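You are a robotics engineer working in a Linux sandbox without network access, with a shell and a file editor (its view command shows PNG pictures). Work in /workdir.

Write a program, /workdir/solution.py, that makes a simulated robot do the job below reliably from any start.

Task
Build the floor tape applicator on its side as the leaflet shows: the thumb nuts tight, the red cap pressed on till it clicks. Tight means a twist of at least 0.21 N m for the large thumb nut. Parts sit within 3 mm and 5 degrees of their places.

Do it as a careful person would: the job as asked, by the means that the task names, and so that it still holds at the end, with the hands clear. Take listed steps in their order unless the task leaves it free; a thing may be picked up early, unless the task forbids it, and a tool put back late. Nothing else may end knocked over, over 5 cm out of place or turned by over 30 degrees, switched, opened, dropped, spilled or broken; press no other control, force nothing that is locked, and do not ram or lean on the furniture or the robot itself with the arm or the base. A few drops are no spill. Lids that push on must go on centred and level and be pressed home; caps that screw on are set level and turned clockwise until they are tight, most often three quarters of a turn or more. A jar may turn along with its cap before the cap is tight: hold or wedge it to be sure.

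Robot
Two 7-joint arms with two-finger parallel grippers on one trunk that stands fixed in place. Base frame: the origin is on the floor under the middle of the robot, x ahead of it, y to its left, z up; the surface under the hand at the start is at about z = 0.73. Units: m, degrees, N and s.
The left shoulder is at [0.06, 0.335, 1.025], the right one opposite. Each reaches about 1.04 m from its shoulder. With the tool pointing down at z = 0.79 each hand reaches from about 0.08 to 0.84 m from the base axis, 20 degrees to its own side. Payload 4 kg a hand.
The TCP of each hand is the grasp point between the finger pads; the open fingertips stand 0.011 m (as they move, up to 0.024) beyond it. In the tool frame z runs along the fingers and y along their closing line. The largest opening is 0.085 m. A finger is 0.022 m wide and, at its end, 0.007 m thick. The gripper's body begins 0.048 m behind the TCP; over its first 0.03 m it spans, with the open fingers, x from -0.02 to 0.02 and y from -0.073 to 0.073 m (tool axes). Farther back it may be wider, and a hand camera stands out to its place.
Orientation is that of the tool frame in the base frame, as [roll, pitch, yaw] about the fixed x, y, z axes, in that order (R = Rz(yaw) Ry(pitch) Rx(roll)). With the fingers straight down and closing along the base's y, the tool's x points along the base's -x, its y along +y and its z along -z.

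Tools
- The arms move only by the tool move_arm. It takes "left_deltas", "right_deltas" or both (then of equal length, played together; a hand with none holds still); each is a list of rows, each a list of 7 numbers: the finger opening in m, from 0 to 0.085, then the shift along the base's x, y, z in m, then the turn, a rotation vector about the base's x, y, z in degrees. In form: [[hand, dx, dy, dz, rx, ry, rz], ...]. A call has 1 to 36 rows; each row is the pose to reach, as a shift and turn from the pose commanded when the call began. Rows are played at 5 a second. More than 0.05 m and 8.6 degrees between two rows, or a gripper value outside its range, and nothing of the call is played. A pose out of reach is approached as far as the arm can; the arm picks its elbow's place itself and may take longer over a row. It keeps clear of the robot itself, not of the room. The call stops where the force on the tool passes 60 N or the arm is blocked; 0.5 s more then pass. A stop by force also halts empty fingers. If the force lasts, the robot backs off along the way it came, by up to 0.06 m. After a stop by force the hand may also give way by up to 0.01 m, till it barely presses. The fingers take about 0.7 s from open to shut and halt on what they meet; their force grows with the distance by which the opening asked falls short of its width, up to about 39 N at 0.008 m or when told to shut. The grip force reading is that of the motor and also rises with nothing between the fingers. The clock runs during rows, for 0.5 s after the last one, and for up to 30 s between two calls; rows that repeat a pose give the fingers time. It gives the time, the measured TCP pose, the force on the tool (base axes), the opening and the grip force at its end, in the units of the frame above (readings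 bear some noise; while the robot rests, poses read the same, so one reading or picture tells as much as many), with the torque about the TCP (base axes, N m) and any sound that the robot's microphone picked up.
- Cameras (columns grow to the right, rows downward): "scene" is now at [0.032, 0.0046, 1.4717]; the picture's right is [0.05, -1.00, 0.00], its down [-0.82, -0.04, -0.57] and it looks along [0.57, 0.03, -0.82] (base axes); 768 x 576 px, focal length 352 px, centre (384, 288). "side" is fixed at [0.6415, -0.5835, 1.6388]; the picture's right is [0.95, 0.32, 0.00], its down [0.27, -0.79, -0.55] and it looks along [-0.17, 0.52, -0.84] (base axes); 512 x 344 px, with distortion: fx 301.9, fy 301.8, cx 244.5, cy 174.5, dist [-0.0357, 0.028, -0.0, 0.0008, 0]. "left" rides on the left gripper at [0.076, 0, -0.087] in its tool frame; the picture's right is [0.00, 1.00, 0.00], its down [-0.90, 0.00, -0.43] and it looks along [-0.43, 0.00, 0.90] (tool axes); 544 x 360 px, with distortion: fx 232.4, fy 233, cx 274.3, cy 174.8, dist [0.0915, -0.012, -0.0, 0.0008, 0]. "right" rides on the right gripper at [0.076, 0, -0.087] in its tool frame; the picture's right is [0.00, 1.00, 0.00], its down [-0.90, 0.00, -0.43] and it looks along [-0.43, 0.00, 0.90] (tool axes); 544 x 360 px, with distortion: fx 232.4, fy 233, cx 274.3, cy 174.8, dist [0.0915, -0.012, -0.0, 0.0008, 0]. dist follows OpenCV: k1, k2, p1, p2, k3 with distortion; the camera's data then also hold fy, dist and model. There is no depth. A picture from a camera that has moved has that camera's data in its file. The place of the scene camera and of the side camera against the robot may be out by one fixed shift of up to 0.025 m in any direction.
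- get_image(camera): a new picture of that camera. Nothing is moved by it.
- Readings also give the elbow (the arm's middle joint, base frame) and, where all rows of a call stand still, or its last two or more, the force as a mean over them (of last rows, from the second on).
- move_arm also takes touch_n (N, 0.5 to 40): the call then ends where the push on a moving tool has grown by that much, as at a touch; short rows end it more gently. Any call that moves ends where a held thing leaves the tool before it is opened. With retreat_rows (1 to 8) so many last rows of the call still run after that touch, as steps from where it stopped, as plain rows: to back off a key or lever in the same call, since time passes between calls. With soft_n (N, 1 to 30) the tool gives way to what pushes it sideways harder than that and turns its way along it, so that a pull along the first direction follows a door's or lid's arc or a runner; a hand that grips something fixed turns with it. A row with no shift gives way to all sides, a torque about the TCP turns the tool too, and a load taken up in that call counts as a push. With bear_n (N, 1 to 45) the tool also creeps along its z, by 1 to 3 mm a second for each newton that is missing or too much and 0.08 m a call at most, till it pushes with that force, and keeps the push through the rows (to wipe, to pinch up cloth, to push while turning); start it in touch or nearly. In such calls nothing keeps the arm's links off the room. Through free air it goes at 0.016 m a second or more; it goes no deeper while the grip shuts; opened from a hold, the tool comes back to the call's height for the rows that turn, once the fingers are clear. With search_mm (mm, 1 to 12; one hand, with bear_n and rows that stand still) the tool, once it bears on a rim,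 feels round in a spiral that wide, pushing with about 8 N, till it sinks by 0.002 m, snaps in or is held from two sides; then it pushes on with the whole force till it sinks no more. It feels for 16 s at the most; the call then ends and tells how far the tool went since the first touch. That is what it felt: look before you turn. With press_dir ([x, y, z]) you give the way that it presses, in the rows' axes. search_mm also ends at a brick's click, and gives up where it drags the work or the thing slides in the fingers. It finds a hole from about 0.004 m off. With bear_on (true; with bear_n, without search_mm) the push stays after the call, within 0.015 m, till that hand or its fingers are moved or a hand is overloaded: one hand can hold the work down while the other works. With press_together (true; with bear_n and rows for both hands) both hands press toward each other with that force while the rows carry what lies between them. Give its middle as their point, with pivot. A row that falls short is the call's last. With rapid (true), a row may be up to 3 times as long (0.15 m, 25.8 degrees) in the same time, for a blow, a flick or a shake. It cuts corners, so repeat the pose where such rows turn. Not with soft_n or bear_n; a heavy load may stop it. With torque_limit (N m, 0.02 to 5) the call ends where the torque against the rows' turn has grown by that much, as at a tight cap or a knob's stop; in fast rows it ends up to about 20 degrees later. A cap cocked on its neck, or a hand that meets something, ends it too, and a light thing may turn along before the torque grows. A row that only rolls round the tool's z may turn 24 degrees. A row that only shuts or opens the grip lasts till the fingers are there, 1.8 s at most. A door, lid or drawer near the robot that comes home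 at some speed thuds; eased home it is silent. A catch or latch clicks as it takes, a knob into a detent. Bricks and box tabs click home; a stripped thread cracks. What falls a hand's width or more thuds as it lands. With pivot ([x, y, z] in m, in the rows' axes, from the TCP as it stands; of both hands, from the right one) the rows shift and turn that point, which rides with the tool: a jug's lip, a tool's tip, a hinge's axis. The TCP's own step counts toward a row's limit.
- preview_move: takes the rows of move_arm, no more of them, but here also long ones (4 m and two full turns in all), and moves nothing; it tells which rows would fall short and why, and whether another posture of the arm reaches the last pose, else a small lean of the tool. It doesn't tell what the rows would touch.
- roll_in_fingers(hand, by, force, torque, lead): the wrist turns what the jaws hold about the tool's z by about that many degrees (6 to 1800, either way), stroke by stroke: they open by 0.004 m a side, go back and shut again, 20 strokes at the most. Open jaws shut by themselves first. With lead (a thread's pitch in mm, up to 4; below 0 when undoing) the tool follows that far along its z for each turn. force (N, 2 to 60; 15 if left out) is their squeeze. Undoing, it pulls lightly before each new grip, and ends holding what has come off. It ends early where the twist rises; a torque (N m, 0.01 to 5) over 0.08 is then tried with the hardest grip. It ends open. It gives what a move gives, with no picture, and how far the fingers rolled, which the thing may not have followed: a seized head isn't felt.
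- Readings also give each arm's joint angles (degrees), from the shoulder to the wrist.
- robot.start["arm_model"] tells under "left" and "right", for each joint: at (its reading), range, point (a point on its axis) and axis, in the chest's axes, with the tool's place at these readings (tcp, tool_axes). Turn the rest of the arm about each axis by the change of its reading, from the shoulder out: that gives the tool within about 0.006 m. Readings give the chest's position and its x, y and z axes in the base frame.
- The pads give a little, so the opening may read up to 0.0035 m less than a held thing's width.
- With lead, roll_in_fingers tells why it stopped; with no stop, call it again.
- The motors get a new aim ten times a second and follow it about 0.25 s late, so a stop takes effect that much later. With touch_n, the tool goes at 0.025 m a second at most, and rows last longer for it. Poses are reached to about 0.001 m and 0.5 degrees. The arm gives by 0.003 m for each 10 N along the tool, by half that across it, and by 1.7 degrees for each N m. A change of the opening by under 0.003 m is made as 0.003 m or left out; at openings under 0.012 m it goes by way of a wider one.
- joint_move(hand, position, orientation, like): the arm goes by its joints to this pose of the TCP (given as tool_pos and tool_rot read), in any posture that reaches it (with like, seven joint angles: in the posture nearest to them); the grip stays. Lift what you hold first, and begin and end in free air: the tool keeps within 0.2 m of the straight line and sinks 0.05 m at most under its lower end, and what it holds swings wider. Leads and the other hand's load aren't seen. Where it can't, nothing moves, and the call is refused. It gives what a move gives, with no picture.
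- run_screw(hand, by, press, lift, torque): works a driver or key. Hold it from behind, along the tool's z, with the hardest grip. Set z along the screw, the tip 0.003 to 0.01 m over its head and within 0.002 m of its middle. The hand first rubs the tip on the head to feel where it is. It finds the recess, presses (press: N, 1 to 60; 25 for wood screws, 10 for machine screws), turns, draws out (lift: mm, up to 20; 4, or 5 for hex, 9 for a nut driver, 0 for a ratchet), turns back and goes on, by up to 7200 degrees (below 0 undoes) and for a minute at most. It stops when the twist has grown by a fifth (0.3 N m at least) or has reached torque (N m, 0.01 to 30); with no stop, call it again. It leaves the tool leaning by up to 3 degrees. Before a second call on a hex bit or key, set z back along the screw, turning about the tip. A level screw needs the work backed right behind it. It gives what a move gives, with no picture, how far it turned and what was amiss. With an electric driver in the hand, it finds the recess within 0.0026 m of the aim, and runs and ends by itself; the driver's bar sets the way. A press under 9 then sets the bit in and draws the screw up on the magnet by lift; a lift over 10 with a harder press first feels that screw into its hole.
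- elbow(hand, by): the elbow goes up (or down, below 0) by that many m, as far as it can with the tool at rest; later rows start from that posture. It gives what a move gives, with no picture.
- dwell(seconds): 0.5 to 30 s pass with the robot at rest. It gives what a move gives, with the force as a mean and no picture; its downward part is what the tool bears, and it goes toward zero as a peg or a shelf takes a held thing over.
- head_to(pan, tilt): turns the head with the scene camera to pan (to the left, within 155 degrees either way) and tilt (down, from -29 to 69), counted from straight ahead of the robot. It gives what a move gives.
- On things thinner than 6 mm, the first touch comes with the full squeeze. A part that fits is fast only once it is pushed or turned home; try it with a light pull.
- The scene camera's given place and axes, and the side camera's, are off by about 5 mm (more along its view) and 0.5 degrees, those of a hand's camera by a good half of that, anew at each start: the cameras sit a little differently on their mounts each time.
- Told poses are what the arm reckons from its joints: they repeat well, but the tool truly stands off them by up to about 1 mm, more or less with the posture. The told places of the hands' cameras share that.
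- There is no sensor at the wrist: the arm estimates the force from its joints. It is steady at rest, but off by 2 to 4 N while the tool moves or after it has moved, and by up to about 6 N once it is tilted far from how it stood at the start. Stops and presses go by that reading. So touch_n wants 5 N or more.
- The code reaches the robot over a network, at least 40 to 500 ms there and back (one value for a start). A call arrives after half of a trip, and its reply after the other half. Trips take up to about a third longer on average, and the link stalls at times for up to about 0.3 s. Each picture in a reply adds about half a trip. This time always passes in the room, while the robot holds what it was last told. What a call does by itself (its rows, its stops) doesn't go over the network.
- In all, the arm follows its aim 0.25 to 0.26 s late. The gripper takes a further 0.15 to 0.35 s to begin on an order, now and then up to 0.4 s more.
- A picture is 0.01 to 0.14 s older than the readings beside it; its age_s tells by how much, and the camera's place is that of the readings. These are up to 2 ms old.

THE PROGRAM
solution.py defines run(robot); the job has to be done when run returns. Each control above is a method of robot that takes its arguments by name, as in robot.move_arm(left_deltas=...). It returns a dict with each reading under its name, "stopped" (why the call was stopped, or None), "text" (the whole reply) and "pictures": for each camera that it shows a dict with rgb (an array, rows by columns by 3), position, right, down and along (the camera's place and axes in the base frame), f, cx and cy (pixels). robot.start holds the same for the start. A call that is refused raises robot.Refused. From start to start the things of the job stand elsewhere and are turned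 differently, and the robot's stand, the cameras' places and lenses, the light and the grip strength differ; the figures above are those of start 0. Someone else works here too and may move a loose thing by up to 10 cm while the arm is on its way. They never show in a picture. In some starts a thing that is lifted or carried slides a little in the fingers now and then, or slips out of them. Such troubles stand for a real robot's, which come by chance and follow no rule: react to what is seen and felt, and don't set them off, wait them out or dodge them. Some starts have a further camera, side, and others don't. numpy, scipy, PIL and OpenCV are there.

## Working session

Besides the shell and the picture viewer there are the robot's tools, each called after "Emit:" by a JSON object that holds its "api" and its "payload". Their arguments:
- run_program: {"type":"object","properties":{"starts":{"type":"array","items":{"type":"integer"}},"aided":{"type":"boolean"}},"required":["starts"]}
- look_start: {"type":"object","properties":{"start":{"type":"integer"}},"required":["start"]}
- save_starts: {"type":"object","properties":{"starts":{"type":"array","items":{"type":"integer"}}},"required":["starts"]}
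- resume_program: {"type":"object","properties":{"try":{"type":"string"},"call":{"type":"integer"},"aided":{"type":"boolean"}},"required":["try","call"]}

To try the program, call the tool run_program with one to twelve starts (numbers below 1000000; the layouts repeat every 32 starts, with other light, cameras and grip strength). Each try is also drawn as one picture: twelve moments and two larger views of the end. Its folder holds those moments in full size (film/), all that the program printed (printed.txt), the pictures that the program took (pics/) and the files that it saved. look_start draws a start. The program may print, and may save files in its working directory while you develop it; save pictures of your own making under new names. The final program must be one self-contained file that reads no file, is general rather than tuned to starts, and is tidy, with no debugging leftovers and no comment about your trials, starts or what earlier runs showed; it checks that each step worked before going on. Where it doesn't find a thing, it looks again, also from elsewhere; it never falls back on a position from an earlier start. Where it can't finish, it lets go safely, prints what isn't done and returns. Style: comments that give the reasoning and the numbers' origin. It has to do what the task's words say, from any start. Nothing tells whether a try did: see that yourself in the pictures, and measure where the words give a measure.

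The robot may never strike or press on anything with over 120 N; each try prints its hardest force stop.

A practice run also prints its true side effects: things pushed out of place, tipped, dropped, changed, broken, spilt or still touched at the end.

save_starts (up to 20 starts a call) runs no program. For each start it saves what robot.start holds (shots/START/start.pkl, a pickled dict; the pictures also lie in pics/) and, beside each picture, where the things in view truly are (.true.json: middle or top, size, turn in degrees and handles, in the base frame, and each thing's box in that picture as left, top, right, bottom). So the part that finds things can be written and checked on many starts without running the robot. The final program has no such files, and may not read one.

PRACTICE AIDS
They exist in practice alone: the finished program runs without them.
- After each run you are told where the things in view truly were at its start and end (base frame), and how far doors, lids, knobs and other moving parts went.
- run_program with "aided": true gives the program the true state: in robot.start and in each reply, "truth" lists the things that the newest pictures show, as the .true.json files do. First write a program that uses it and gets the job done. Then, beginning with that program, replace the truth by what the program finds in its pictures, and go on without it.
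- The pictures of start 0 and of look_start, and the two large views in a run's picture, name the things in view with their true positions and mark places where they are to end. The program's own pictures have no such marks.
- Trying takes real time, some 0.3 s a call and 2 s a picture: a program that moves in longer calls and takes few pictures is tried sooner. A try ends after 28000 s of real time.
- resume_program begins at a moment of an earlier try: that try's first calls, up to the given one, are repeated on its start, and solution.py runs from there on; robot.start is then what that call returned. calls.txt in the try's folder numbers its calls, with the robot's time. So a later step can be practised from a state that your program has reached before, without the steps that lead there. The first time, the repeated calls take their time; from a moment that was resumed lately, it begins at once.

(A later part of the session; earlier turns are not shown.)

```bash
cd /workdir && cat src/a_head.py src/b_shapes.py src/c_arm.py
```

```text
"""Builds the floor tape applicator as its leaflet shows.

The hand cameras are calibrated on the base frame and survey the table. Each part is then found by fitting its shape to
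the pictures, gripped where the fingers have room, measured again in the fingers above its stud, felt onto the stud and
checked in a last picture. Lengths are in metres (tables in millimetres), angles in degrees, forces in newtons.
"""
from collections import namedtuple
from itertools import product

import cv2
import numpy as np
from scipy import ndimage
from scipy.optimize import least_squares
from scipy.spatial import cKDTree
from scipy.spatial.transform import Rotation

MM = 0.001
EYE = np.eye(3)
UP = EYE[2]
DOWN = np.diag([-1.0, 1.0, -1.0])  # tool axes with the fingers down and the camera toward the robot: yaw 0


class Trouble(Exception):
    """Something went otherwise than planned; the step is begun again from a fresh look."""


class Lost(Exception):
    """The job can't go on."""


def turn(vector):
    return Rotation.from_rotvec(vector, degrees=True).as_matrix()


def turn_vector(matrix):
    return Rotation.from_matrix(matrix).as_rotvec(degrees=True)


def spin(angle):
    return turn(angle * UP)


def length(v):
    return np.linalg.norm(v, axis=-1)


def unit(v):
    return v / np.maximum(length(v), 1e-12)[..., None]


def heading(v):
    return np.degrees(np.arctan2(v[1], v[0]))


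def angle_between(a, b):
    return np.degrees(np.arctan2(length(np.cross(a, b)), a @ b))


def swing(a, b):
    """The rotation vector of the shortest turn from direction a to direction b."""
    return unit(np.cross(a, b)) * angle_between(a, b)


def ramp(value, low, high):
    return np.clip((value - low) / (high - low), 0, 1)


def at_height(p, z):
    return np.array([p[0], p[1], z])


def grid(*axes):
    return np.stack(np.meshgrid(*axes, indexing="ij"), -1)


# ----------------------------------------------------------------------------------------------------------------------
# Shapes
# ----------------------------------------------------------------------------------------------------------------------

# A prism from z0 to z1 over all that lies within r of the line a-b: a cylinder if a = b, else a bar with round ends.
Solid = namedtuple("Solid", "colour r z0 z1 a b axes")


def solid(colour, r, z0, z1, a=(0, 0), b=None, axes=EYE):
    return Solid(colour, r * MM, z0 * MM, z1 * MM, np.array(a) * MM, np.array(a if b is None else b) * MM, axes)


def nearest_on(p, a, b):
    """The point of the line piece a-b that is nearest to p."""
    d = b - a
    return a + np.clip(((p - a) * d).sum(-1) / ((d * d).sum(-1) + 1e-12), 0, 1)[..., None] * d


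def inside(solids, points):
    found = np.zeros(points.shape[:-1], bool)
    for s in solids:
        q = points @ s.axes
        found |= (length(q[..., :2] - nearest_on(q[..., :2], s.a, s.b)) < s.r) & (q[..., 2] > s.z0) & (q[..., 2] < s.z1)
    return found


def outline(s, r, step):
    """Points round a solid's centre line at the distance r, with their outward normals."""
    count = int(np.clip(2 * np.pi * r / step, 12 if r > 0.003 else 6, 48))
    angles = np.arange(count) * 2 * np.pi / count
    normals = np.column_stack([np.cos(angles), np.sin(angles)])
    points = np.where((normals @ (s.b - s.a) > 0)[:, None], s.b, s.a) + r * normals
    along = np.linspace(s.a, s.b, int(length(s.b - s.a) / step) + 2)[1:-1]
    across = np.tile(unit(s.b - s.a)[::-1] * [1, -1], (len(along), 1))
    points = np.vstack([points, along + r * across, along - r * across])
    return np.pad(points, ((0, 0), (0, 1))), np.pad(np.vstack([normals, across, -across]), ((0, 0), (0, 1)))


class Shape:
    """A union of solids. A solid that lies within an earlier one marks a bore or a ring of another colour on its ends.

    skin: points on the surface with normals and colours. rims: points on the solids' end edges, with the normals of
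    the wall and of the end face that meet there and the wall's height.
    """

    def __init__(self, name, *solids, step=4.0):
        self.name, self.solids = name, solids
        step *= MM
        hair = 0.2 * MM
        skin, rims = [], []
        for i, s in enumerate(solids):
            others = solids[:i] + solids[i + 1:]
            points, normals = outline(s, s.r, step)
            layers = int((s.z1 - s.z0) / step) + 1
            patches = [(points + (s.z0 + (k + 0.5) * (s.z1 - s.z0) / layers) * UP, normals) for k in range(layers)]
            for z, side in ((s.z0, -UP), (s.z1, UP)):
                for r in np.arange(s.r - min(step, s.r) / 2, 0, -step * 0.8):
                    ring = outline(s, r, step)[0] + z * UP
                    patches.append((ring, np.tile(side, (len(ring), 1))))
                rim, wall, face = (points + z * UP) @ s.axes.T, normals @ s.axes.T, s.axes @ side
                beside = rim + hair * (wall - face)
                alike = [other for other in others if other.colour == s.colour]
                seen = ~inside(others, rim + hair * (face - wall)) & ~inside(alike, beside)
                rims.append(np.column_stack([rim, wall, np.tile(face, (len(rim), 1)),
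                                             ~inside(others, beside) * (s.z1 - s.z0), np.full(len(rim), i)])[seen])
            for points, normals in patches:
                points, normals = points @ s.axes.T, normals @ s.axes.T
                seen = ~inside(others, points + hair * normals) & ~inside(solids[i + 1:], points - hair * normals)
                skin.append(np.column_stack([points, normals, np.full(len(points), i)])[seen])
        self.skin, self.rims = np.vstack(skin), np.vstack(rims)
        self.colours = np.array([s.colour for s in solids])
        self.hulls = [np.vstack([outline(s, s.r + MM, 0.008)[0] + z * UP for z in (s.z0, s.z1)]) @ s.axes.T
                      for s in solids]
        low, high = self.rims[:, :3].min(0), self.rims[:, :3].max(0)
        self.middle, self.reach, self.height = (low + high) / 2, length(high - low) / 2, high[2]


class Body:
    """A shape at a place: p is the origin of its solids and R its axes."""

    def __init__(self, shape, p, R=EYE):
        self.shape, self.p, self.R = shape, np.array(p, float), R
        self.axis = R[:, 2]
        self.middle = self.p + R @ shape.middle

    def point(self, local):
        return self.p + np.asarray(local) @ self.R.T

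    def local(self, points):
        return (points - self.p) @ self.R

    def carry(self, body):
        """A body that is given in this one's axes, as it stands in the room."""
        return Body(body.shape, self.point(body.p), self.R @ body.R)

    def moved(self, shift, rotation=EYE, about=None):
        about = self.middle if about is None else about
        return Body(self.shape, about + shift + rotation @ (self.p - about), rotation @ self.R)

    def surface(self):
        return self.point(np.vstack([self.shape.skin[:, :3], self.shape.rims[:, :3]]))

    def lit(self, colour):
        """Which of the skin's points face up and have this colour."""
        skin = self.shape.skin
        return (skin[:, 3:6] @ self.R[2] > 0.5) & (self.shape.colours[skin[:, 6].astype(int)] == colour)

    def hides(self, points, eye, margin=-0.4 * MM):
        """Which points this body covers from the eye. It is taken a little thinner so as not to hide its own skin."""
        hidden = np.zeros(len(points), bool)
        near = length(nearest_on(self.middle, points, eye) - self.middle) < self.shape.reach + abs(margin)
        for s in self.shape.solids if near.any() else ():
            axes = self.R @ s.axes
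            start, way = (points[near] - self.p) @ axes, (eye - points[near]) @ axes
            t = (np.array([s.z0 - margin, s.z1 + margin]) - start[:, 2:]) / (way[:, 2:] + 1e-12)
            t0, t1 = np.clip(t.min(1), 0, 1), np.clip(t.max(1), 0, 1)
            q0, q1 = start[:, :2] + t0[:, None] * way[:, :2], start[:, :2] + t1[:, None] * way[:, :2]
            q = nearest_on(nearest_on((q0 + q1) / 2, s.a, s.b), q0, q1)
            hidden[near] |= (t1 > t0) & (length(q - nearest_on(q, s.a, s.b)) < s.r + margin)
        return hidden

    def edges(self, eye):
        """The edges that face the eye: points, directions, outward normals, the seen width of the wall beside a crease
        (infinite where the edge has none beside it) and the solid's number."""
        rims = self.shape.rims
        points, wall, face = self.point(rims[:, :3]), rims[:, 3:6] @ self.R.T, rims[:, 6:9] @ self.R.T
        sight = unit(eye - points)
        wall_seen, face_seen = (sight * wall).sum(1), (sight * face).sum(1)
        crease = (wall_seen > 0) & (face_seen > 0) & (rims[:, 9] > 0)
        outward = np.where((face_seen > 0)[:, None], wall, wall + face)
        width = np.where(crease, rims[:, 9] * wall_seen, np.inf)
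        shown = (face_seen > 0) | ((wall_seen > 0) & (rims[:, 9] > 0))
        rows = [np.column_stack([points, np.cross(wall, face), outward, width, rims[:, 10]])[shown]]
        for i, s in enumerate(self.shape.solids):
            axes = self.R @ s.axes
            heights = np.linspace(s.z0, s.z1, int((s.z1 - s.z0) / 0.004) + 2)[1:-1]
            for end in (s.a, s.b)[:1 + any(s.a != s.b)]:
                to_eye = ((eye - self.p) @ axes)[:2] - end
                spread = np.degrees(np.arccos(min(s.r / (length(to_eye) + 1e-9), 1)))
                for normal in (spin(heading(to_eye) + side * spread)[:, 0] for side in (-1, 1) if spread > 0):
                    line = self.p + (np.append(end, 0) + s.r * normal + heights[:, None] * UP) @ axes.T
                    details = np.tile([*axes[:, 2], *axes @ normal, np.inf, i], (len(line), 1))
                    rows.append(np.column_stack([line, details]))
        rows = np.vstack(rows)
        return rows[~self.hides(rows[:, :3], eye)]


# The kit's sizes, measured in calibrated close-ups. Each part's origin is on its bore's axis at its underside.
# Studs: place on the base frame and top above the mat. A takes the wheels, G the guide roller, P the pressure roller,
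# S the spool, H and the short pin L the handle. Both frames are bars of radius 14 mm from stud to stud.
STUDS = {"A": (0, 0, 112), "G": (105, -2.3, 97), "P": (180, -4, 112), "S": (95, 95, 106), "H": (-10, 100, 112),
         "L": (-32.6, 122.6, 31)}
BORE = 4.5


def bars(thickness, *pairs):
    return [solid("orange", 14.2, 0, thickness, STUDS[a][:2], STUDS[b][:2]) for a, b in pairs]


BASE = Shape("base frame", *bars(12, "AP", "PS", "SH", "HA", "HL"), step=5)
FRAME = Shape("side frame", *bars(8, "AP", "PS", "SH", "HA"), step=5)
STUD_SHAPES = {k: Shape("stud " + k, solid("steel", 4, 12, top, (u, v))) for k, (u, v, top) in STUDS.items()}
DISC = Shape("spool disc", solid("dark", 45, 0, 4), solid("dark", 10.5, 4, 20), solid("hole", BORE, 0, 20), step=5)
GUIDE = Shape("guide roller", solid("white", 11, 0, 74), solid("hole", BORE, 0, 74))
WHEEL = Shape("wheel", solid("dark", 29, 3, 13), solid("white", 21, 0, 16), solid(None, BORE, 0, 16))
TAPE = Shape("tape roll", solid("blue", 56, 0, 50), solid(None, 40.5, 0, 50), step=6)  # its card core's bore is 76 mm
SPACER = Shape("spacer", solid("steel", 9, 0, 42), solid("hole", BORE, 0, 42), step=3)
HUB = Shape("spool hub", solid("yellow", 37, 0, 30), solid("yellow", 45, 30, 34), solid("yellow", 11.3, 34, 49),
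            solid(None, BORE, 0, 49), step=5)
PRESSURE = Shape("pressure roller", solid("green", 25, 11, 63), solid("steel", 12, 0, 74), solid("hole", BORE, 0, 74))
WASHER = Shape("washer", solid("steel", 10.75, 0, 2), solid(None, 5, 0, 2), step=2.5)
NUT = Shape("thumb nut", solid("dark", 14.5, 2, 14), solid("brass", 6.2, 0, 14), solid(None, 4.05, 0, 14), step=2.5)
CAP = Shape("red cap", solid("red", 10, 0, 13.7), solid("hole", 4.2, 0, 12), step=2.5)
CAP_HEIGHT = 17  # with its low dome, which shows no edges
CAP_PROFILE = ((10, 0), (10, 13.7), (6, 16.2), (0, CAP_HEIGHT))  # radius and height
# The handle's x runs from its hole for H through its hole for L and on along the grip, which is 37 mm above the foot.
ALONG_X = np.array([[0.0, 0, 1], [1, 0, 0], [0, 1, 0]])
HANDLE = Shape("handle", solid("dark", 13.9, 0, 74, (0, 0), (32, 0)), solid("dark", 11, 44, 56, (0, 37), axes=ALONG_X),
               solid("dark", 15.5, 56, 154, (0, 37), axes=ALONG_X), solid("hole", BORE, 0, 74),
               solid("hole", BORE, 0, 74, (32, 0)))


# ----------------------------------------------------------------------------------------------------------------------
# The arms
# ----------------------------------------------------------------------------------------------------------------------

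FULL_OPEN = 0.085
UPPER_ARM, FOREARM, HAND = 0.4208, 0.3143, 0.3095  # shoulder to elbow to wrist to TCP, from the robot's arm model


def fingertip(opening):
    """How far the fingertips stand beyond the TCP: the fingers swing on 57 mm links, from 11 mm open to 24 mm shut."""
    return np.sqrt(0.05715 ** 2 - (opening / 2 - 0.0055) ** 2) - 0.0326


def gripper_boxes(opening):
    """The hand as boxes (lowest and highest corner) in tool axes, with y mirrored onto its positive side."""
    g, t = opening / 2 / MM, fingertip(opening) / MM
    return MM * np.array([
        [[-11, g, t - 37], [11, g + 7, t]],                    # pad
        [[-11, g, t - 42], [11, g + 13, t - 6]],               # finger
        [[-19.5, g, t - 45], [19.5, g + 23, t - 40]],          # knuckle
        [[-19.5, g, t - 56], [19.5, g + 31, t - 45]],
        [[-19.5, g * 0.6, t - 66], [19.5, min(g + 40, 73), t - 56]],
        [[-20, 0, -100], [20, 73, -48]],                       # palm and links
        [[-40, 0, -350], [40, 42, -95]],                       # body and wrist
        [[40, 0, -118], [100, 20, -82]],                       # camera
        [[38, 0, -175], [78, 46, -118]]])                      # its housing


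def clearance(points, p, R, opening):
    """The least distance between the hand and the points; below zero where one lies inside it."""
    q = (points - p) @ R
    q[:, 1] = abs(q[:, 1])
    boxes = gripper_boxes(opening)
    out = np.maximum(boxes[:, :1] - q, q - boxes[:, 1:])
    return (length(np.maximum(out, 0)) + np.minimum(out.max(-1), 0)).min(initial=1.0)


def yaw_and_lean(R):
    lean = swing(UP, -R[:, 2])
    return heading((turn(-lean) @ R @ DOWN)[:, 0]), lean


def tool_axes(yaw, pitch=0.0):
    """Fingers down at this yaw, then pitched about their closing line; a positive pitch lowers the camera."""
    return spin(yaw) @ DOWN @ turn([0, -pitch, 0])


class Arm:
    """One arm. p, R and opening are what it was last told; yaw counts on through whole turns like the last joint."""

    def __init__(self, robot, name):
        self.robot, self.name, self.side = robot, name, 1 if name == "left" else -1
        self.shoulder = np.array([0.06, 0.33 * self.side, 1.025])
        self.camera = Camera()
        self.reply, self.opening, self.yaw = robot.start, FULL_OPEN, 0.0
        self.assume(*self.measured())
        self.parked = False
        self.missed = []  # poses that it fell short of
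        self.clicks = 0  # how many of its calls a click was heard in

    def read(self, key):
        return np.array(self.reply[f"{self.name}_{key}"])

    def measured(self):
        return self.read("tool_pos"), Rotation.from_euler("xyz", self.read("tool_rot"), degrees=True).as_matrix()

    def assume(self, p, R):
        self.p, self.R = p, R
        self.yaw += (yaw_and_lean(R)[0] - self.yaw + 180) % 360 - 180

    def joints(self, p, R):
        """The joint angles for a pose with the elbow on top, and the distance from shoulder to wrist."""
        wrist = p - HAND * R[:, 2] - self.shoulder
        d = length(wrist)
        elbow = np.arccos(np.clip((d * d - UPPER_ARM ** 2 - FOREARM ** 2) / (2 * UPPER_ARM * FOREARM), -1, 1))
        lift = np.arccos(wrist[2] / d) - np.arctan2(FOREARM * np.sin(elbow), UPPER_ARM + FOREARM * np.cos(elbow))
        lift, elbow = np.degrees([lift, elbow])
        rest = (spin(heading(wrist)) @ turn([0, lift + elbow, 0])).T @ R @ np.diag([-1.0, -1.0, 1.0])
        q5, q6, q7 = heading(rest[:, 2]), angle_between(rest[:, 2], UP), heading(rest[2] * [-1, 1, 1])
        return np.array([-self.side * heading(wrist), lift, 0, elbow, self.side * q5, q6, self.side * q7]), d

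    def strain(self, p, R):
        """0 for an easy pose, 1 at the edge of what the arm does well: the stretched arm spans 0.735 m, the elbow
        stops at 145 degrees, the wrist at 117 and the last joint at 175."""
        q, d = self.joints(p, R)
        return max(0.0, (d - 0.67) / 0.05, (q[3] - 125) / 12, (q[5] - 95) / 15, (25 - q[5]) / 15,
                   (abs(q[4]) - 80) / 30, (abs(q[6]) - 115) / 35)

    def within_reach(self, p, R):
        """The pose, drawn toward the shoulder as far as the arm's length asks."""
        while self.joints(p, R)[1] > 0.70:
            p = p + 0.005 * unit(at_height(self.shoulder - p, 0))
        return p, R

    def middle_yaw(self, p):
        """The yaw at which the last joint is in the middle of its range: the camera faces away from the shoulder."""
        return heading(p - self.shoulder) + 180

    def call(self, tool, **arguments):
        try:
            self.reply = getattr(self.robot, tool)(**arguments)
        except self.robot.Refused as refusal:
            raise Trouble(f"{tool} was refused: {refusal}") from None
        self.clicks += any(word in line for line in self.reply["text"].splitlines() if line.startswith("heard")
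                           for word in ("click", "snap"))
        return self.reply["stopped"]

    def send(self, poses, pressing=False, **guards):
        """Plays (p, R) rows. Returns whether a touch or twist that the guards ask for ended them."""
        rows = [[float(x) for x in (self.opening, *(p - self.p), *turn_vector(R @ self.R.T))] for p, R in poses]
        stopped = self.call("move_arm", **{self.name + "_deltas": rows}, **guards)
        self.parked = False
        p, R = self.measured()
        # Readings scatter by 0.3 mm and 0.15 degrees, so the told pose is kept as long as they agree with it.
        off, askew = length(p - poses[-1][0]), length(turn_vector(R @ poses[-1][1].T))
        for pose in poses if not stopped else ():
            self.assume(*pose)
        if stopped or off > 0.0013 or askew > 0.9 or pressing or "bear_n" in guards:
            self.assume(p, R)
        if stopped:
            self.yaw = self.unwound(p, R)
        if stopped and (not guards or "left the tool" in stopped):
            raise Trouble(f"the {self.name} arm was stopped: {stopped}")
        if not stopped and not guards and not pressing and (off > 0.006 or askew > 3):
            self.missed.append(poses[-1])
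            raise Trouble(f"the {self.name} arm fell short by {off / MM:.0f} mm and {askew:.0f} degrees")
        return bool(stopped)

    def bear(self, poses, force, **more):
        """Plays rows while pushing straight down with this force. Returns the lowest place of the TCP.

        The arm yields by 0.75 mm for each newton, so its told pose ends far under the true one. It is drawn up till
        the hand follows, and the two agree again.
        """
        self.send(poses, bear_n=force, press_dir=[0, 0, -1], **more)
        low, rise = self.p, 0.0006 * max(self.read("wrist_force")[2], 4)
        for _ in range(8):
            self.send([(self.p + share * rise * UP, self.R) for share in (0.5, 1)], pressing=True)
            if self.p[2] > low[2] + 0.0012:
                break
            rise = 0.0025
        return low

    def unwound(self, p, R):
        """The yaw of a pose, counted within the last joint's range."""
        middle = self.middle_yaw(p)
        return middle + (yaw_and_lean(R)[0] - middle + 180) % 360 - 180

    def way(self, p, R, step=0.045):
        """Rows along the straight way to a pose, with a gentle start and end. A row may be 50 mm and 8.6 degrees."""
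        yaw, lean, lean0 = self.unwound(p, R), yaw_and_lean(R)[1], yaw_and_lean(self.R)[1]
        rows = max(length(p - self.p) / step, (abs(yaw - self.yaw) + length(lean - lean0)) / 7.6)
        count = int(np.ceil(rows)) + (2 if rows > 1 and step > 0.005 else 0)
        k = np.arange(max(count, 1))
        share = np.cumsum(np.minimum(np.minimum(k + 1, len(k) - k) / 3, 1) if step > 0.005 else np.ones(len(k)))
        return [(self.p + s * (p - self.p),
                 turn(lean0 + s * (lean - lean0)) @ tool_axes(self.yaw + s * (yaw - self.yaw)))
                for s in share / share[-1]]

    def go(self, p, R=None, opening=None, step=0.045, **guards):
        """Goes straight to a pose. Returns whether a guard ended the move."""
        self.opening = self.opening if opening is None else opening
        turning = R is not None and length(turn_vector(R @ self.R.T)) > 20
        rows = self.way(np.array(p, float), self.R if R is None else R, step)
        # The elbow sinks sideways as the hand turns, and a wall may stand beside it: long turns go in pieces.
        for piece in np.array_split(np.arange(len(rows)), -(-len(rows) // (15 if turning else 36))):
            if self.send([rows[i] for i in piece], **guards):
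                return True
            if turning:
                self.raise_elbow()
        return False

    def raise_elbow(self):
        """Puts the elbow back on top once it has swung far round, or stands out 70 mm past the shoulder."""
        swivel = self.read("joint angles")[2]
        if abs(swivel) > 45 or (swivel < -28 and self.side * self.read("elbow")[1] > 0.40):
            self.call("elbow", hand=self.name, by=0.3)
            self.assume(*self.measured())

    def grip(self, opening):
        """Opens or shuts the fingers and returns their gap."""
        self.opening = opening
        self.send([(self.p, self.R)] * 2)
        return float(self.read("finger_gap"))

    def look(self):
        picture = self.robot.get_image(camera=self.name)["pictures"][self.name]
        return View(picture, self.camera, (self.p, self.R, float(self.read("finger_gap"))))

    def rest_pose(self):
        """Drawn back in front of its own shoulder, clear of the other arm's work and of the head camera's view."""
        return np.array([0.30, 0.38 * self.side, 1.0]), tool_axes(90 * self.side)

    def unfold(self):
        """Goes to rest by the joints, into the posture with the elbow on top, whichever posture the arm is in."""
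        p, R = self.rest_pose()
        for goal in (p, p + [0.1, -0.08 * self.side, 0.05], at_height(self.p, 1.05)):
            try:
                self.call("joint_move", hand=self.name, position=goal.tolist(), like=self.joints(goal, R)[0].tolist(),
                          orientation=Rotation.from_matrix(R).as_euler("xyz", degrees=True).tolist())
            except Trouble:
                continue
            self.assume(*self.measured())
            self.yaw = self.unwound(self.p, self.R)
            if abs(self.read("joint angles") - self.joints(self.p, self.R)[0]).max() < 30:
                break
        self.go(p, R)
        self.parked = True
```

```bash
cd /workdir && cat src/d_view.py
```

```text
# ----------------------------------------------------------------------------------------------------------------------
# Pictures
# ----------------------------------------------------------------------------------------------------------------------

# Means and spreads of (log brightness, log red/green, log blue/green) less the mat's, from close-ups in varied light.
# Counted from the mat, they hold whatever the camera's exposure and colour cast.
COLOURS = {"mat": [(-0.1, 0, 0), (0.25, 0.02, 0.018)], "wood": [(0.2, 0.26, -0.32), (0.4, 0.04, 0.07)],
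           "orange": [(0, 0.68, -0.45), (0.5, 0.13, 0.22)], "red": [(-0.7, 1.2, -0.12), (0.6, 0.2, 0.13)],
           "yellow": [(0.1, 0.26, -1.0), (0.5, 0.07, 0.2)], "green": [(-0.6, -0.55, -0.45), (0.5, 0.13, 0.12)],
           "blue": [(-0.3, -0.35, 0.62), (0.6, 0.15, 0.15)], "white": [(0.7, 0.07, 0.01), (0.15, 0.03, 0.03)],
           "steel": [(0.4, 0.09, 0), (0.25, 0.035, 0.04)], "dark": [(-0.7, 0.07, 0.035), (0.5, 0.03, 0.035)],
           "brass": [(-0.3, 0.28, -0.7), (0.5, 0.1, 0.25)], "hole": [(-1.5, 0, 0), (0.25, 9, 9)]}


class Camera:
    """What is learnt about a camera: its mount's error (shift and turn in its own axes) and the mat's colour in it."""

    def __init__(self):
        self.mount, self.mat = np.zeros(6), None


class View:
    """A picture with its camera's place. For a hand camera, hand is the TCP's place and axes and the fingers' gap."""

    def __init__(self, picture, camera, hand=None):
        self.rgb, self.camera = np.asarray(picture["rgb"], np.float32), camera
        self.told_p = np.array(picture["position"], float)
        axes = np.column_stack([picture[key] for key in ("right", "down", "along")])
        self.told_R = Rotation.from_matrix(axes).as_matrix()
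        self.focal = np.array([picture["f"], picture.get("fy", picture["f"])])
        self.centre = np.array([picture["cx"], picture["cy"]], float)
        self.dist = np.array(picture.get("dist", np.zeros(5)), float)
        self.remount()
        log = np.log(cv2.GaussianBlur(self.rgb, (0, 0), 0.6) + 4)
        self.tint, self.colours = log @ np.float32([[1 / 3, 1, 0], [1 / 3, -1, -1], [1 / 3, 0, 1]]), {}
        # Where the picture shows the room, and not its own border or the hand that carries the camera.
        self.free = np.zeros(self.rgb.shape[:2], np.uint8)
        self.free[3:-3, 3:-3] = 255
        if hand:
            p, R, gap = hand
            for low, high in gripper_boxes(gap)[:6]:
                corners = grid(*np.linspace(low - MM, high + MM, 4).T).reshape(-1, 3)
                for mirror in ([1, 1, 1], [1, -1, 1]):
                    self.blank(self.free, p + (corners * mirror) @ R.T)

    def remount(self):
        self.p = self.told_p + self.told_R @ self.camera.mount[:3]
        self.R = self.told_R @ Rotation.from_rotvec(self.camera.mount[3:]).as_matrix()

    def project(self, points):
        q = (points - self.p) @ self.R
        x, y = np.moveaxis(q[..., :2] / np.maximum(q[..., 2:], 1e-3), -1, 0)
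        k1, k2, p1, p2, k3 = self.dist
        r2 = np.minimum(x * x + y * y, 3.0)  # beyond the picture's corners the polynomial would fold back
        k = 1 + r2 * (k1 + r2 * (k2 + r2 * k3))
        x, y = np.clip(x, -9, 9), np.clip(y, -9, 9)
        return self.centre + self.focal * np.stack([x * k + 2 * p1 * x * y + p2 * (r2 + 2 * x * x),
                                                    y * k + 2 * p2 * x * y + p1 * (r2 + 2 * y * y)], -1)

    def blank(self, image, points):
        """Clears the image within the convex outline of the points."""
        cv2.fillConvexPoly(image, cv2.convexHull(np.round(self.project(points)).astype(np.int32)), 0)

    def pixel_size(self, point):
        return max((point - self.p) @ self.R[:, 2], 0.02) / self.focal[0]

    def colour(self, name):
        """A grey image: how much more each pixel looks like this colour than like the mat, the table, the frames or
        none of them."""
        if self.camera.mat is None:
            # Till the mat is known only the frames can be told: their red is twice their green, the table's 1.3 times.
            return np.uint8(255 * ramp(self.tint[..., 1], 0.35, 0.55))
        if name not in self.colours:
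            # Below these bounds it is all grain, and steel may glint as brightly as it likes.
            tint = np.clip(self.tint - self.camera.mat, np.float32([-1.5, -9, -1.2]),
                           np.float32([0.8 if name == "steel" else 9, 9, 9]))
            far = {key: length((tint - np.float32(COLOURS[key][0])) / np.float32(COLOURS[key][1]))
                   for key in {name, "mat", "wood", "orange"}}
            own = far.pop(name)
            self.colours[name] = np.uint8(255 * ramp(np.minimum(np.min(list(far.values()), 0), 3.5) - own, -0.5, 1))
            if name == "dark":  # black sides take on the tint of what is near them
                self.colours[name] = np.maximum(self.colours[name], self.colour("hole"))
        return self.colours[name]

    def unexplained(self, bodies, sought=None):
        """The free part of the picture without what these bodies cover.

        A part that is sought may lie on them. Then only what stands above its middle, or looks like it, is left out.
        """
        mask = self.free.copy()
        alike = set(sought.shape.colours) if sought else set()
        alike |= {"steel", "white"} if alike & {"steel", "white"} else set()
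        for body in bodies:
            size = body.shape.reach / self.pixel_size(body.middle)
            if length(self.project(body.middle) - self.centre) > self.centre[0] * 1.3 + size:
                continue
            for colour, hull in zip(body.shape.colours, body.shape.hulls):
                level = sought.middle[2] if sought and colour not in alike - {None} else 0.0
                points = body.point(hull)
                if points[:, 2].max() > level:
                    self.blank(mask, np.maximum(points, [-np.inf, -np.inf, level]))
        return mask


def sample(image, uv, how=cv2.INTER_LINEAR):
    """The image's values at an array of pixel places, with bytes counted from 0 to 1; 0 outside it."""
    flat = uv.reshape(-1, 2).astype(np.float32)
    padded = np.vstack([flat, np.zeros((-len(flat) % 512 + 512, 2), np.float32)]).reshape(-1, 512, 2)
    values = cv2.remap(image, padded, None, how).reshape(-1, *image.shape[2:])[:len(flat)]
    return values.reshape(uv.shape[:-1] + image.shape[2:]) / np.float32(255 if image.dtype == np.uint8 else 1)


def match_edges(view, body, reach, others=()):
    """Looks for the strongest edge within so many pixels across each edge of the body that the view should show.

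    Returns a row for each point that was looked for: the point, the pixel found for it (or NaN) and the edge's normal.
    """
    rows = body.edges(view.p)
    # A crease too near the outline would be mistaken for it.
    rows = rows[rows[:, 9] > (reach + 1.5) * view.pixel_size(body.middle)]
    plate = body.shape in (BASE, FRAME)
    if plate:
        # A plate's upper outline is sharp, while shadow blurs its foot.
        rows = rows[np.isinf(rows[:, 9]) & ((rows[:, :3] - body.middle) @ body.axis > 0.49 * body.shape.height)]
    for other in others:
        # Others are taken a little thicker, to keep off their edges, but not so that they hide what lies on them.
        ahead = rows[:, :3] + 0.004 * unit(view.p - rows[:, :3])
        rows = rows[~other.hides(ahead, view.p, 1.2 * MM)]
    uv = view.project(rows[:, :3])
    normal = unit(view.project(rows[:, :3] + 1e-4 * rows[:, 3:6]) - uv)[:, ::-1] * [1, -1]
    normal *= np.sign(((view.project(rows[:, :3] + 1e-4 * rows[:, 6:9]) - uv) * normal).sum(1))[:, None]
    shown = sample(view.free, uv[:, None] + np.array([-1.5, 1.5])[:, None] * normal[:, None], cv2.INTER_NEAREST).all(1)
    rows, uv, normal = rows[shown], uv[shown], normal[shown]
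    if not len(rows):
        return np.zeros((0, 7))
    steps = np.arange(-reach - 2.5, reach + 2.6, 0.25)
    across = uv[:, None] + steps[:, None] * normal[:, None]
    # In grey levels a pixel, from four samples a pixel.
    slope = 4 * ndimage.gaussian_filter1d(sample(view.rgb, across, cv2.INTER_CUBIC), 2.5, axis=1, order=1)
    strength = slope @ [-1, 0.5, 0.5] / 2.5 if plate else length(slope)  # outward from a plate the red falls
    # Shadows make strong edges too. A true outline has the solid's colour inside it only, a true crease the lit face.
    credit = np.ones(strength.shape)
    for i, s in enumerate(body.shape.solids if not plate else ()):
        if s.colour:
            own = sample(view.colour(s.colour), across[rows[:, 10] == i])
            credit[rows[:, 10] == i] = 0.3 + np.maximum(np.roll(own, 6, 1) - np.roll(own, -6, 1), 0)
    crease = np.isfinite(rows[:, 9]) & (np.cross(rows[:, 6:9], rows[:, 3:6])[:, 2] ** 2 > 0.5)
    credit[crease] = 0.3 + (slope[crease].sum(2) < 0)
    peaks = (strength >= np.roll(strength, 1, 1)) & (strength >= np.roll(strength, -1, 1))
    best = 10 + (peaks * strength * credit)[:, 10:-10].argmax(1)
    before, peak, after = (strength[np.arange(len(best)), best + i] for i in (-1, 0, 1))
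    found = (peak > 4) & (peak >= before) & (peak >= after)  # the grain makes slopes of 1 to 3
    offset = steps[best] + 0.125 * (before - after) / np.minimum(before - 2 * peak + after, -1e-6)
    return np.column_stack([rows[:, :3], uv + np.where(found, offset, np.nan)[:, None] * normal, normal])


def edge_errors(views, bodies, reach, others=()):
    """Matches the edges of bodies that move as one. Returns a function that gives the errors in pixels for any place of
    the first body, and the number of points looked for."""
    matches = [np.vstack([match_edges(view, body, reach, [o for o in (*bodies, *others) if o is not body])
                          for body in bodies]) for view in views]
    wanted = sum(map(len, matches))
    matches = [rows[np.isfinite(rows[:, 3])] for rows in matches]

    def errors(moved):
        return np.concatenate([
            ((view.project(moved.point(bodies[0].local(rows[:, :3]))) - rows[:, 3:5]) * rows[:, 5:]).sum(1)
            for view, rows in zip(views, matches)])

    return errors, wanted


def fit(views, body, slack, reaches=(4, 2.5, 1.5), others=(), axes=EYE, about=None, riders=()):
    """Moves a body, with the riders that are given in its own axes, until their edges lie on those in the views.

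    slack: how far it may be expected to shift along (mm) and turn about (degrees) the given axes; 0 holds it fixed.
    Returns the body and the share of the edge points that lie within 0.7 px of an edge in the picture.
    """
    slack = np.array(slack, float)
    loose = slack > 0
    prior = 1 / slack[loose] ** 2

    def place(x):
        change = np.zeros(6)
        change[loose] = x
        return body.moved(axes @ change[:3] * MM, turn(axes @ change[3:]), about)

    x = np.zeros(loose.sum())
    for reach in reaches:
        errors_at, wanted = edge_errors(views, [place(x), *map(place(x).carry, riders)], reach, others)
        for _ in range(3):
            # Gauss-Newton steps with Cauchy weights, so that stray edges count little.
            errors = errors_at(place(x))
            slopes = np.column_stack([(errors_at(place(x + d)) - errors) / 0.05 for d in 0.05 * np.eye(len(x))])
            weights = 1 / (1 + (errors / (0.3 * reach)) ** 2)
            x = x - np.linalg.solve(slopes.T @ (weights[:, None] * slopes) + np.diag(prior),
                                    slopes.T @ (weights * errors) + prior * x)
    return place(x), (abs(errors) < 0.7).sum() / max(wanted, 20)


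def overhead(views, colour, cells, others=(), sought=None):
    """A colour's mean over the views at a grid of points, nearer views counting more; 0 where none sees the point."""
    total, weight = 0.0, 0.01
    for view in views:
        uv = view.project(cells)
        seen = sample(view.unexplained(others, sought), uv, cv2.INTER_NEAREST) / length(cells - view.p) ** 3
        total, weight = total + seen * sample(view.colour(colour), uv), weight + seen
    return (total / weight).astype(np.float32)


CELL = 0.002  # of overhead images: two pixels of a hand camera from a quarter of a metre


def cells_round(p, reach):
    """A level grid round a point, reaching so far along x and y."""
    return grid(*(np.arange(c - r, c + r, CELL) for c, r in zip(p, np.broadcast_to(reach, 2))), [p[2]])[:, :, 0]


def match_plan(image, cells, model, colour, yaws, count=1):
    """Slides and turns a body, as it looks from above in this colour, over an overhead image of that colour.

    Returns the best places as (body, score): the image's mean where the body has the colour less its mean round that.
    """
    points = model.point(model.shape.skin[:, :3])[model.lit(colour)] - model.middle
    half = int(model.shape.reach / CELL) + 6
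    best, best_yaw = np.full(image.shape, -1.0), np.zeros(image.shape)
    for yaw in yaws:
        plan = np.zeros((2 * half + 1,) * 2, bool)
        plan[tuple(np.round(half + (points @ spin(yaw).T)[:, :2] / CELL).astype(int).T)] = True
        plan = ndimage.binary_closing(plan, np.ones((3, 3)), 1 + (model.shape.reach > 0.03))
        band = ndimage.binary_dilation(plan, iterations=4) & ~plan
        score = cv2.filter2D(image, -1, plan / plan.sum() - band / band.sum(), borderType=cv2.BORDER_CONSTANT)
        best_yaw[score > best] = yaw
        best = np.maximum(best, score)
    best[best < ndimage.maximum_filter(best, 9)] = 0
    return [(model.moved(at_height(cells.reshape(-1, 3)[i] - model.middle, 0), spin(best_yaw.flat[i])), best.flat[i])
            for i in np.argsort(-best, None)[:count]]


def calibrate(camera, views, base):
    """Fits the camera's mount and the base frame's place together to the frame's outline in all the views."""
    def place(x):
        camera.mount = np.append(x[4:7] * MM, np.radians(x[7:]))
        for view in views:
            view.remount()
        return base.moved(x[:3] * MM, spin(x[3]))

    x = np.zeros(10)
    for reach in (12, 8, 5, 3, 2, 2):
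        errors_at, wanted = edge_errors(views, [place(x)], reach)
        result = least_squares(lambda x: np.append(errors_at(place(x)), x / 50), x, loss="soft_l1", f_scale=0.4)
        x = result.x
    return place(x), (abs(result.fun) < 0.7).sum() / max(wanted, 100)


def likeness(views, masks, body, shifts=np.zeros((1, 3))):
    """For each shift of the body, how well the views' colours agree with it, from 0 to 1: the share of its skin that
    shows its colour, less the share of a band round its outline that does so too."""
    skin = body.shape.skin[::1 + len(body.shape.skin) // 500]
    points, normals = body.point(skin[:, :3]), skin[:, 3:6] @ body.R.T
    colours = body.shape.colours[skin[:, 6].astype(int)]
    # Steel and white plastic show their colour only where they face the lamps; elsewhere they take the mat's.
    telling = colours.astype(bool) & (~np.isin(colours, ("steel", "white")) | (normals[:, 2] > 0.6))
    sums = {"band": np.zeros((2, len(shifts)))}

    def add(key, view, mask, points, weights, image):
        uv = view.project(points + shifts[:, None])
        weights = weights * sample(mask, uv, cv2.INTER_NEAREST) / (view.pixel_size(body.middle) / MM) ** 2
        sums[key] = sums.get(key, 0) + np.array([(weights * sample(image, uv)).sum(1), weights.sum(1)])

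    for view, mask in zip(views, masks):
        facing = (unit(view.p - points) * normals).sum(1)
        shown = telling & (facing > 0.3) & ~body.hides(points, view.p)
        for colour in set(colours[shown]):
            pick = shown & (colours == colour)
            add(colour, view, mask, points[pick], facing[pick], view.colour(colour))
        edges = body.edges(view.p)[::2]
        sight = unit(edges[:, :3] - view.p)
        outward = unit(edges[:, 6:9] - sight * (edges[:, 6:9] * sight).sum(1, keepdims=True))
        band = edges[:, :3] + (2 * view.pixel_size(body.middle) + 1.5 * MM) * outward
        add("band", view, mask, band[~body.hides(band + 0.3 * unit(band - view.p), view.p, MM)], 1.0,
            view.colour(body.shape.solids[0].colour))
    band = sums.pop("band")
    # The root lets a small telling patch, such as a bore, count beside a large one; the 0.3 asks for some evidence.
    weights = [np.sqrt(seen) for _, seen in sums.values()]
    shares = [good / (seen + 1e-9) for good, seen in sums.values()]
    return sum(w * s for w, s in zip(weights, shares)) / (sum(weights) + 0.3) - band[0] / (band[1] + 1)


def crispness(view, body, shifts):
    """For each shift of the body, the share of its edges across which the picture changes by more than its grain."""
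    rows = body.edges(view.p)
    normal = unit(view.project(rows[:, :3] + 1e-4 * rows[:, 3:6]) - view.project(rows[:, :3]))[:, ::-1] * [1, -1]
    uv = view.project(rows[:, :3] + shifts[:, None])
    change = length(sample(view.tint, uv + 1.5 * normal) - sample(view.tint, uv - 1.5 * normal))
    shown = sample(view.free, uv, cv2.INTER_NEAREST)
    return (ramp(change, 0.03, 0.25) * shown).sum(1) / (shown.sum(1) + 10)


def cap_as_seen(cap, views, others):
    """The cap in the turn that best explains its outline and its hole.

    It is about as tall as it is wide, so a fit of its edges would settle for any turn that it began with.
    """
    circle = np.array([spin(angle)[:, 0] for angle in range(0, 360, 15)])
    skin = np.vstack([(radius * circle + height * UP) * MM for radius, height in CAP_PROFILE])
    ways = [cap.R, cap.R @ turn([180, 0, 0]), EYE, turn([180, 0, 0]), *(turn(90 * way) for way in circle)]
    trials = [cap.moved(0, R @ cap.R.T) for R in ways]
    plain = np.column_stack([circle[:, :2], np.ones(len(circle))])  # what a shift and a blur do to an outline
    scores = np.zeros(len(trials))
    for view in views:
        size = view.pixel_size(cap.middle)
        uv = view.project(cap.middle) + grid(*[np.linspace(-0.02, 0.02, 101) / size] * 2)
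        # Red and blue over green add up to 1.1 on the cap, 0.6 in its highlights and under 0.3 on all else.
        redness = (sample(view.tint, uv) - view.camera.mat)[..., 1:].sum(-1)
        patches = ndimage.label(ndimage.binary_opening(redness > 0.45, iterations=2))[0]
        red = uv[patches == 1 + np.bincount(patches.ravel(), minlength=2)[1:].argmax()]
        whole = len(red) and sample(view.unexplained(others, cap), view.project(cap.point(skin))).mean() > 0.9
        for i, trial in enumerate(trials):
            score = 0.0
            if whole:
                # A convex outline is told by how far it reaches in each direction.
                miss = (red @ circle[:, :2].T).max(0) - (view.project(trial.point(skin)) @ circle[:, :2].T).max(0)
                score -= (miss - plain @ np.linalg.pinv(plain) @ miss).std() * size / MM
            # The hole is at most half as bright as the ring round it, while the dome is brightest in its middle.
            facing = trial.axis @ unit(view.p - trial.middle)
            inner, outer = (view.project(trial.point((facing > 0) * CAP.height * UP + radius * circle))
                            for radius in (0.0025, 0.007))
            if abs(facing) > 0.2 and sample(view.free, outer, cv2.INTER_NEAREST).all():
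                darker = (sample(view.tint, outer) - sample(view.tint, inner))[:, 0].mean()
                score -= 2 * facing * np.clip(darker - 0.2, -0.2 * (facing < 0), 0.3)
            scores[i] += score / size
    return trials[scores.argmax()]
```

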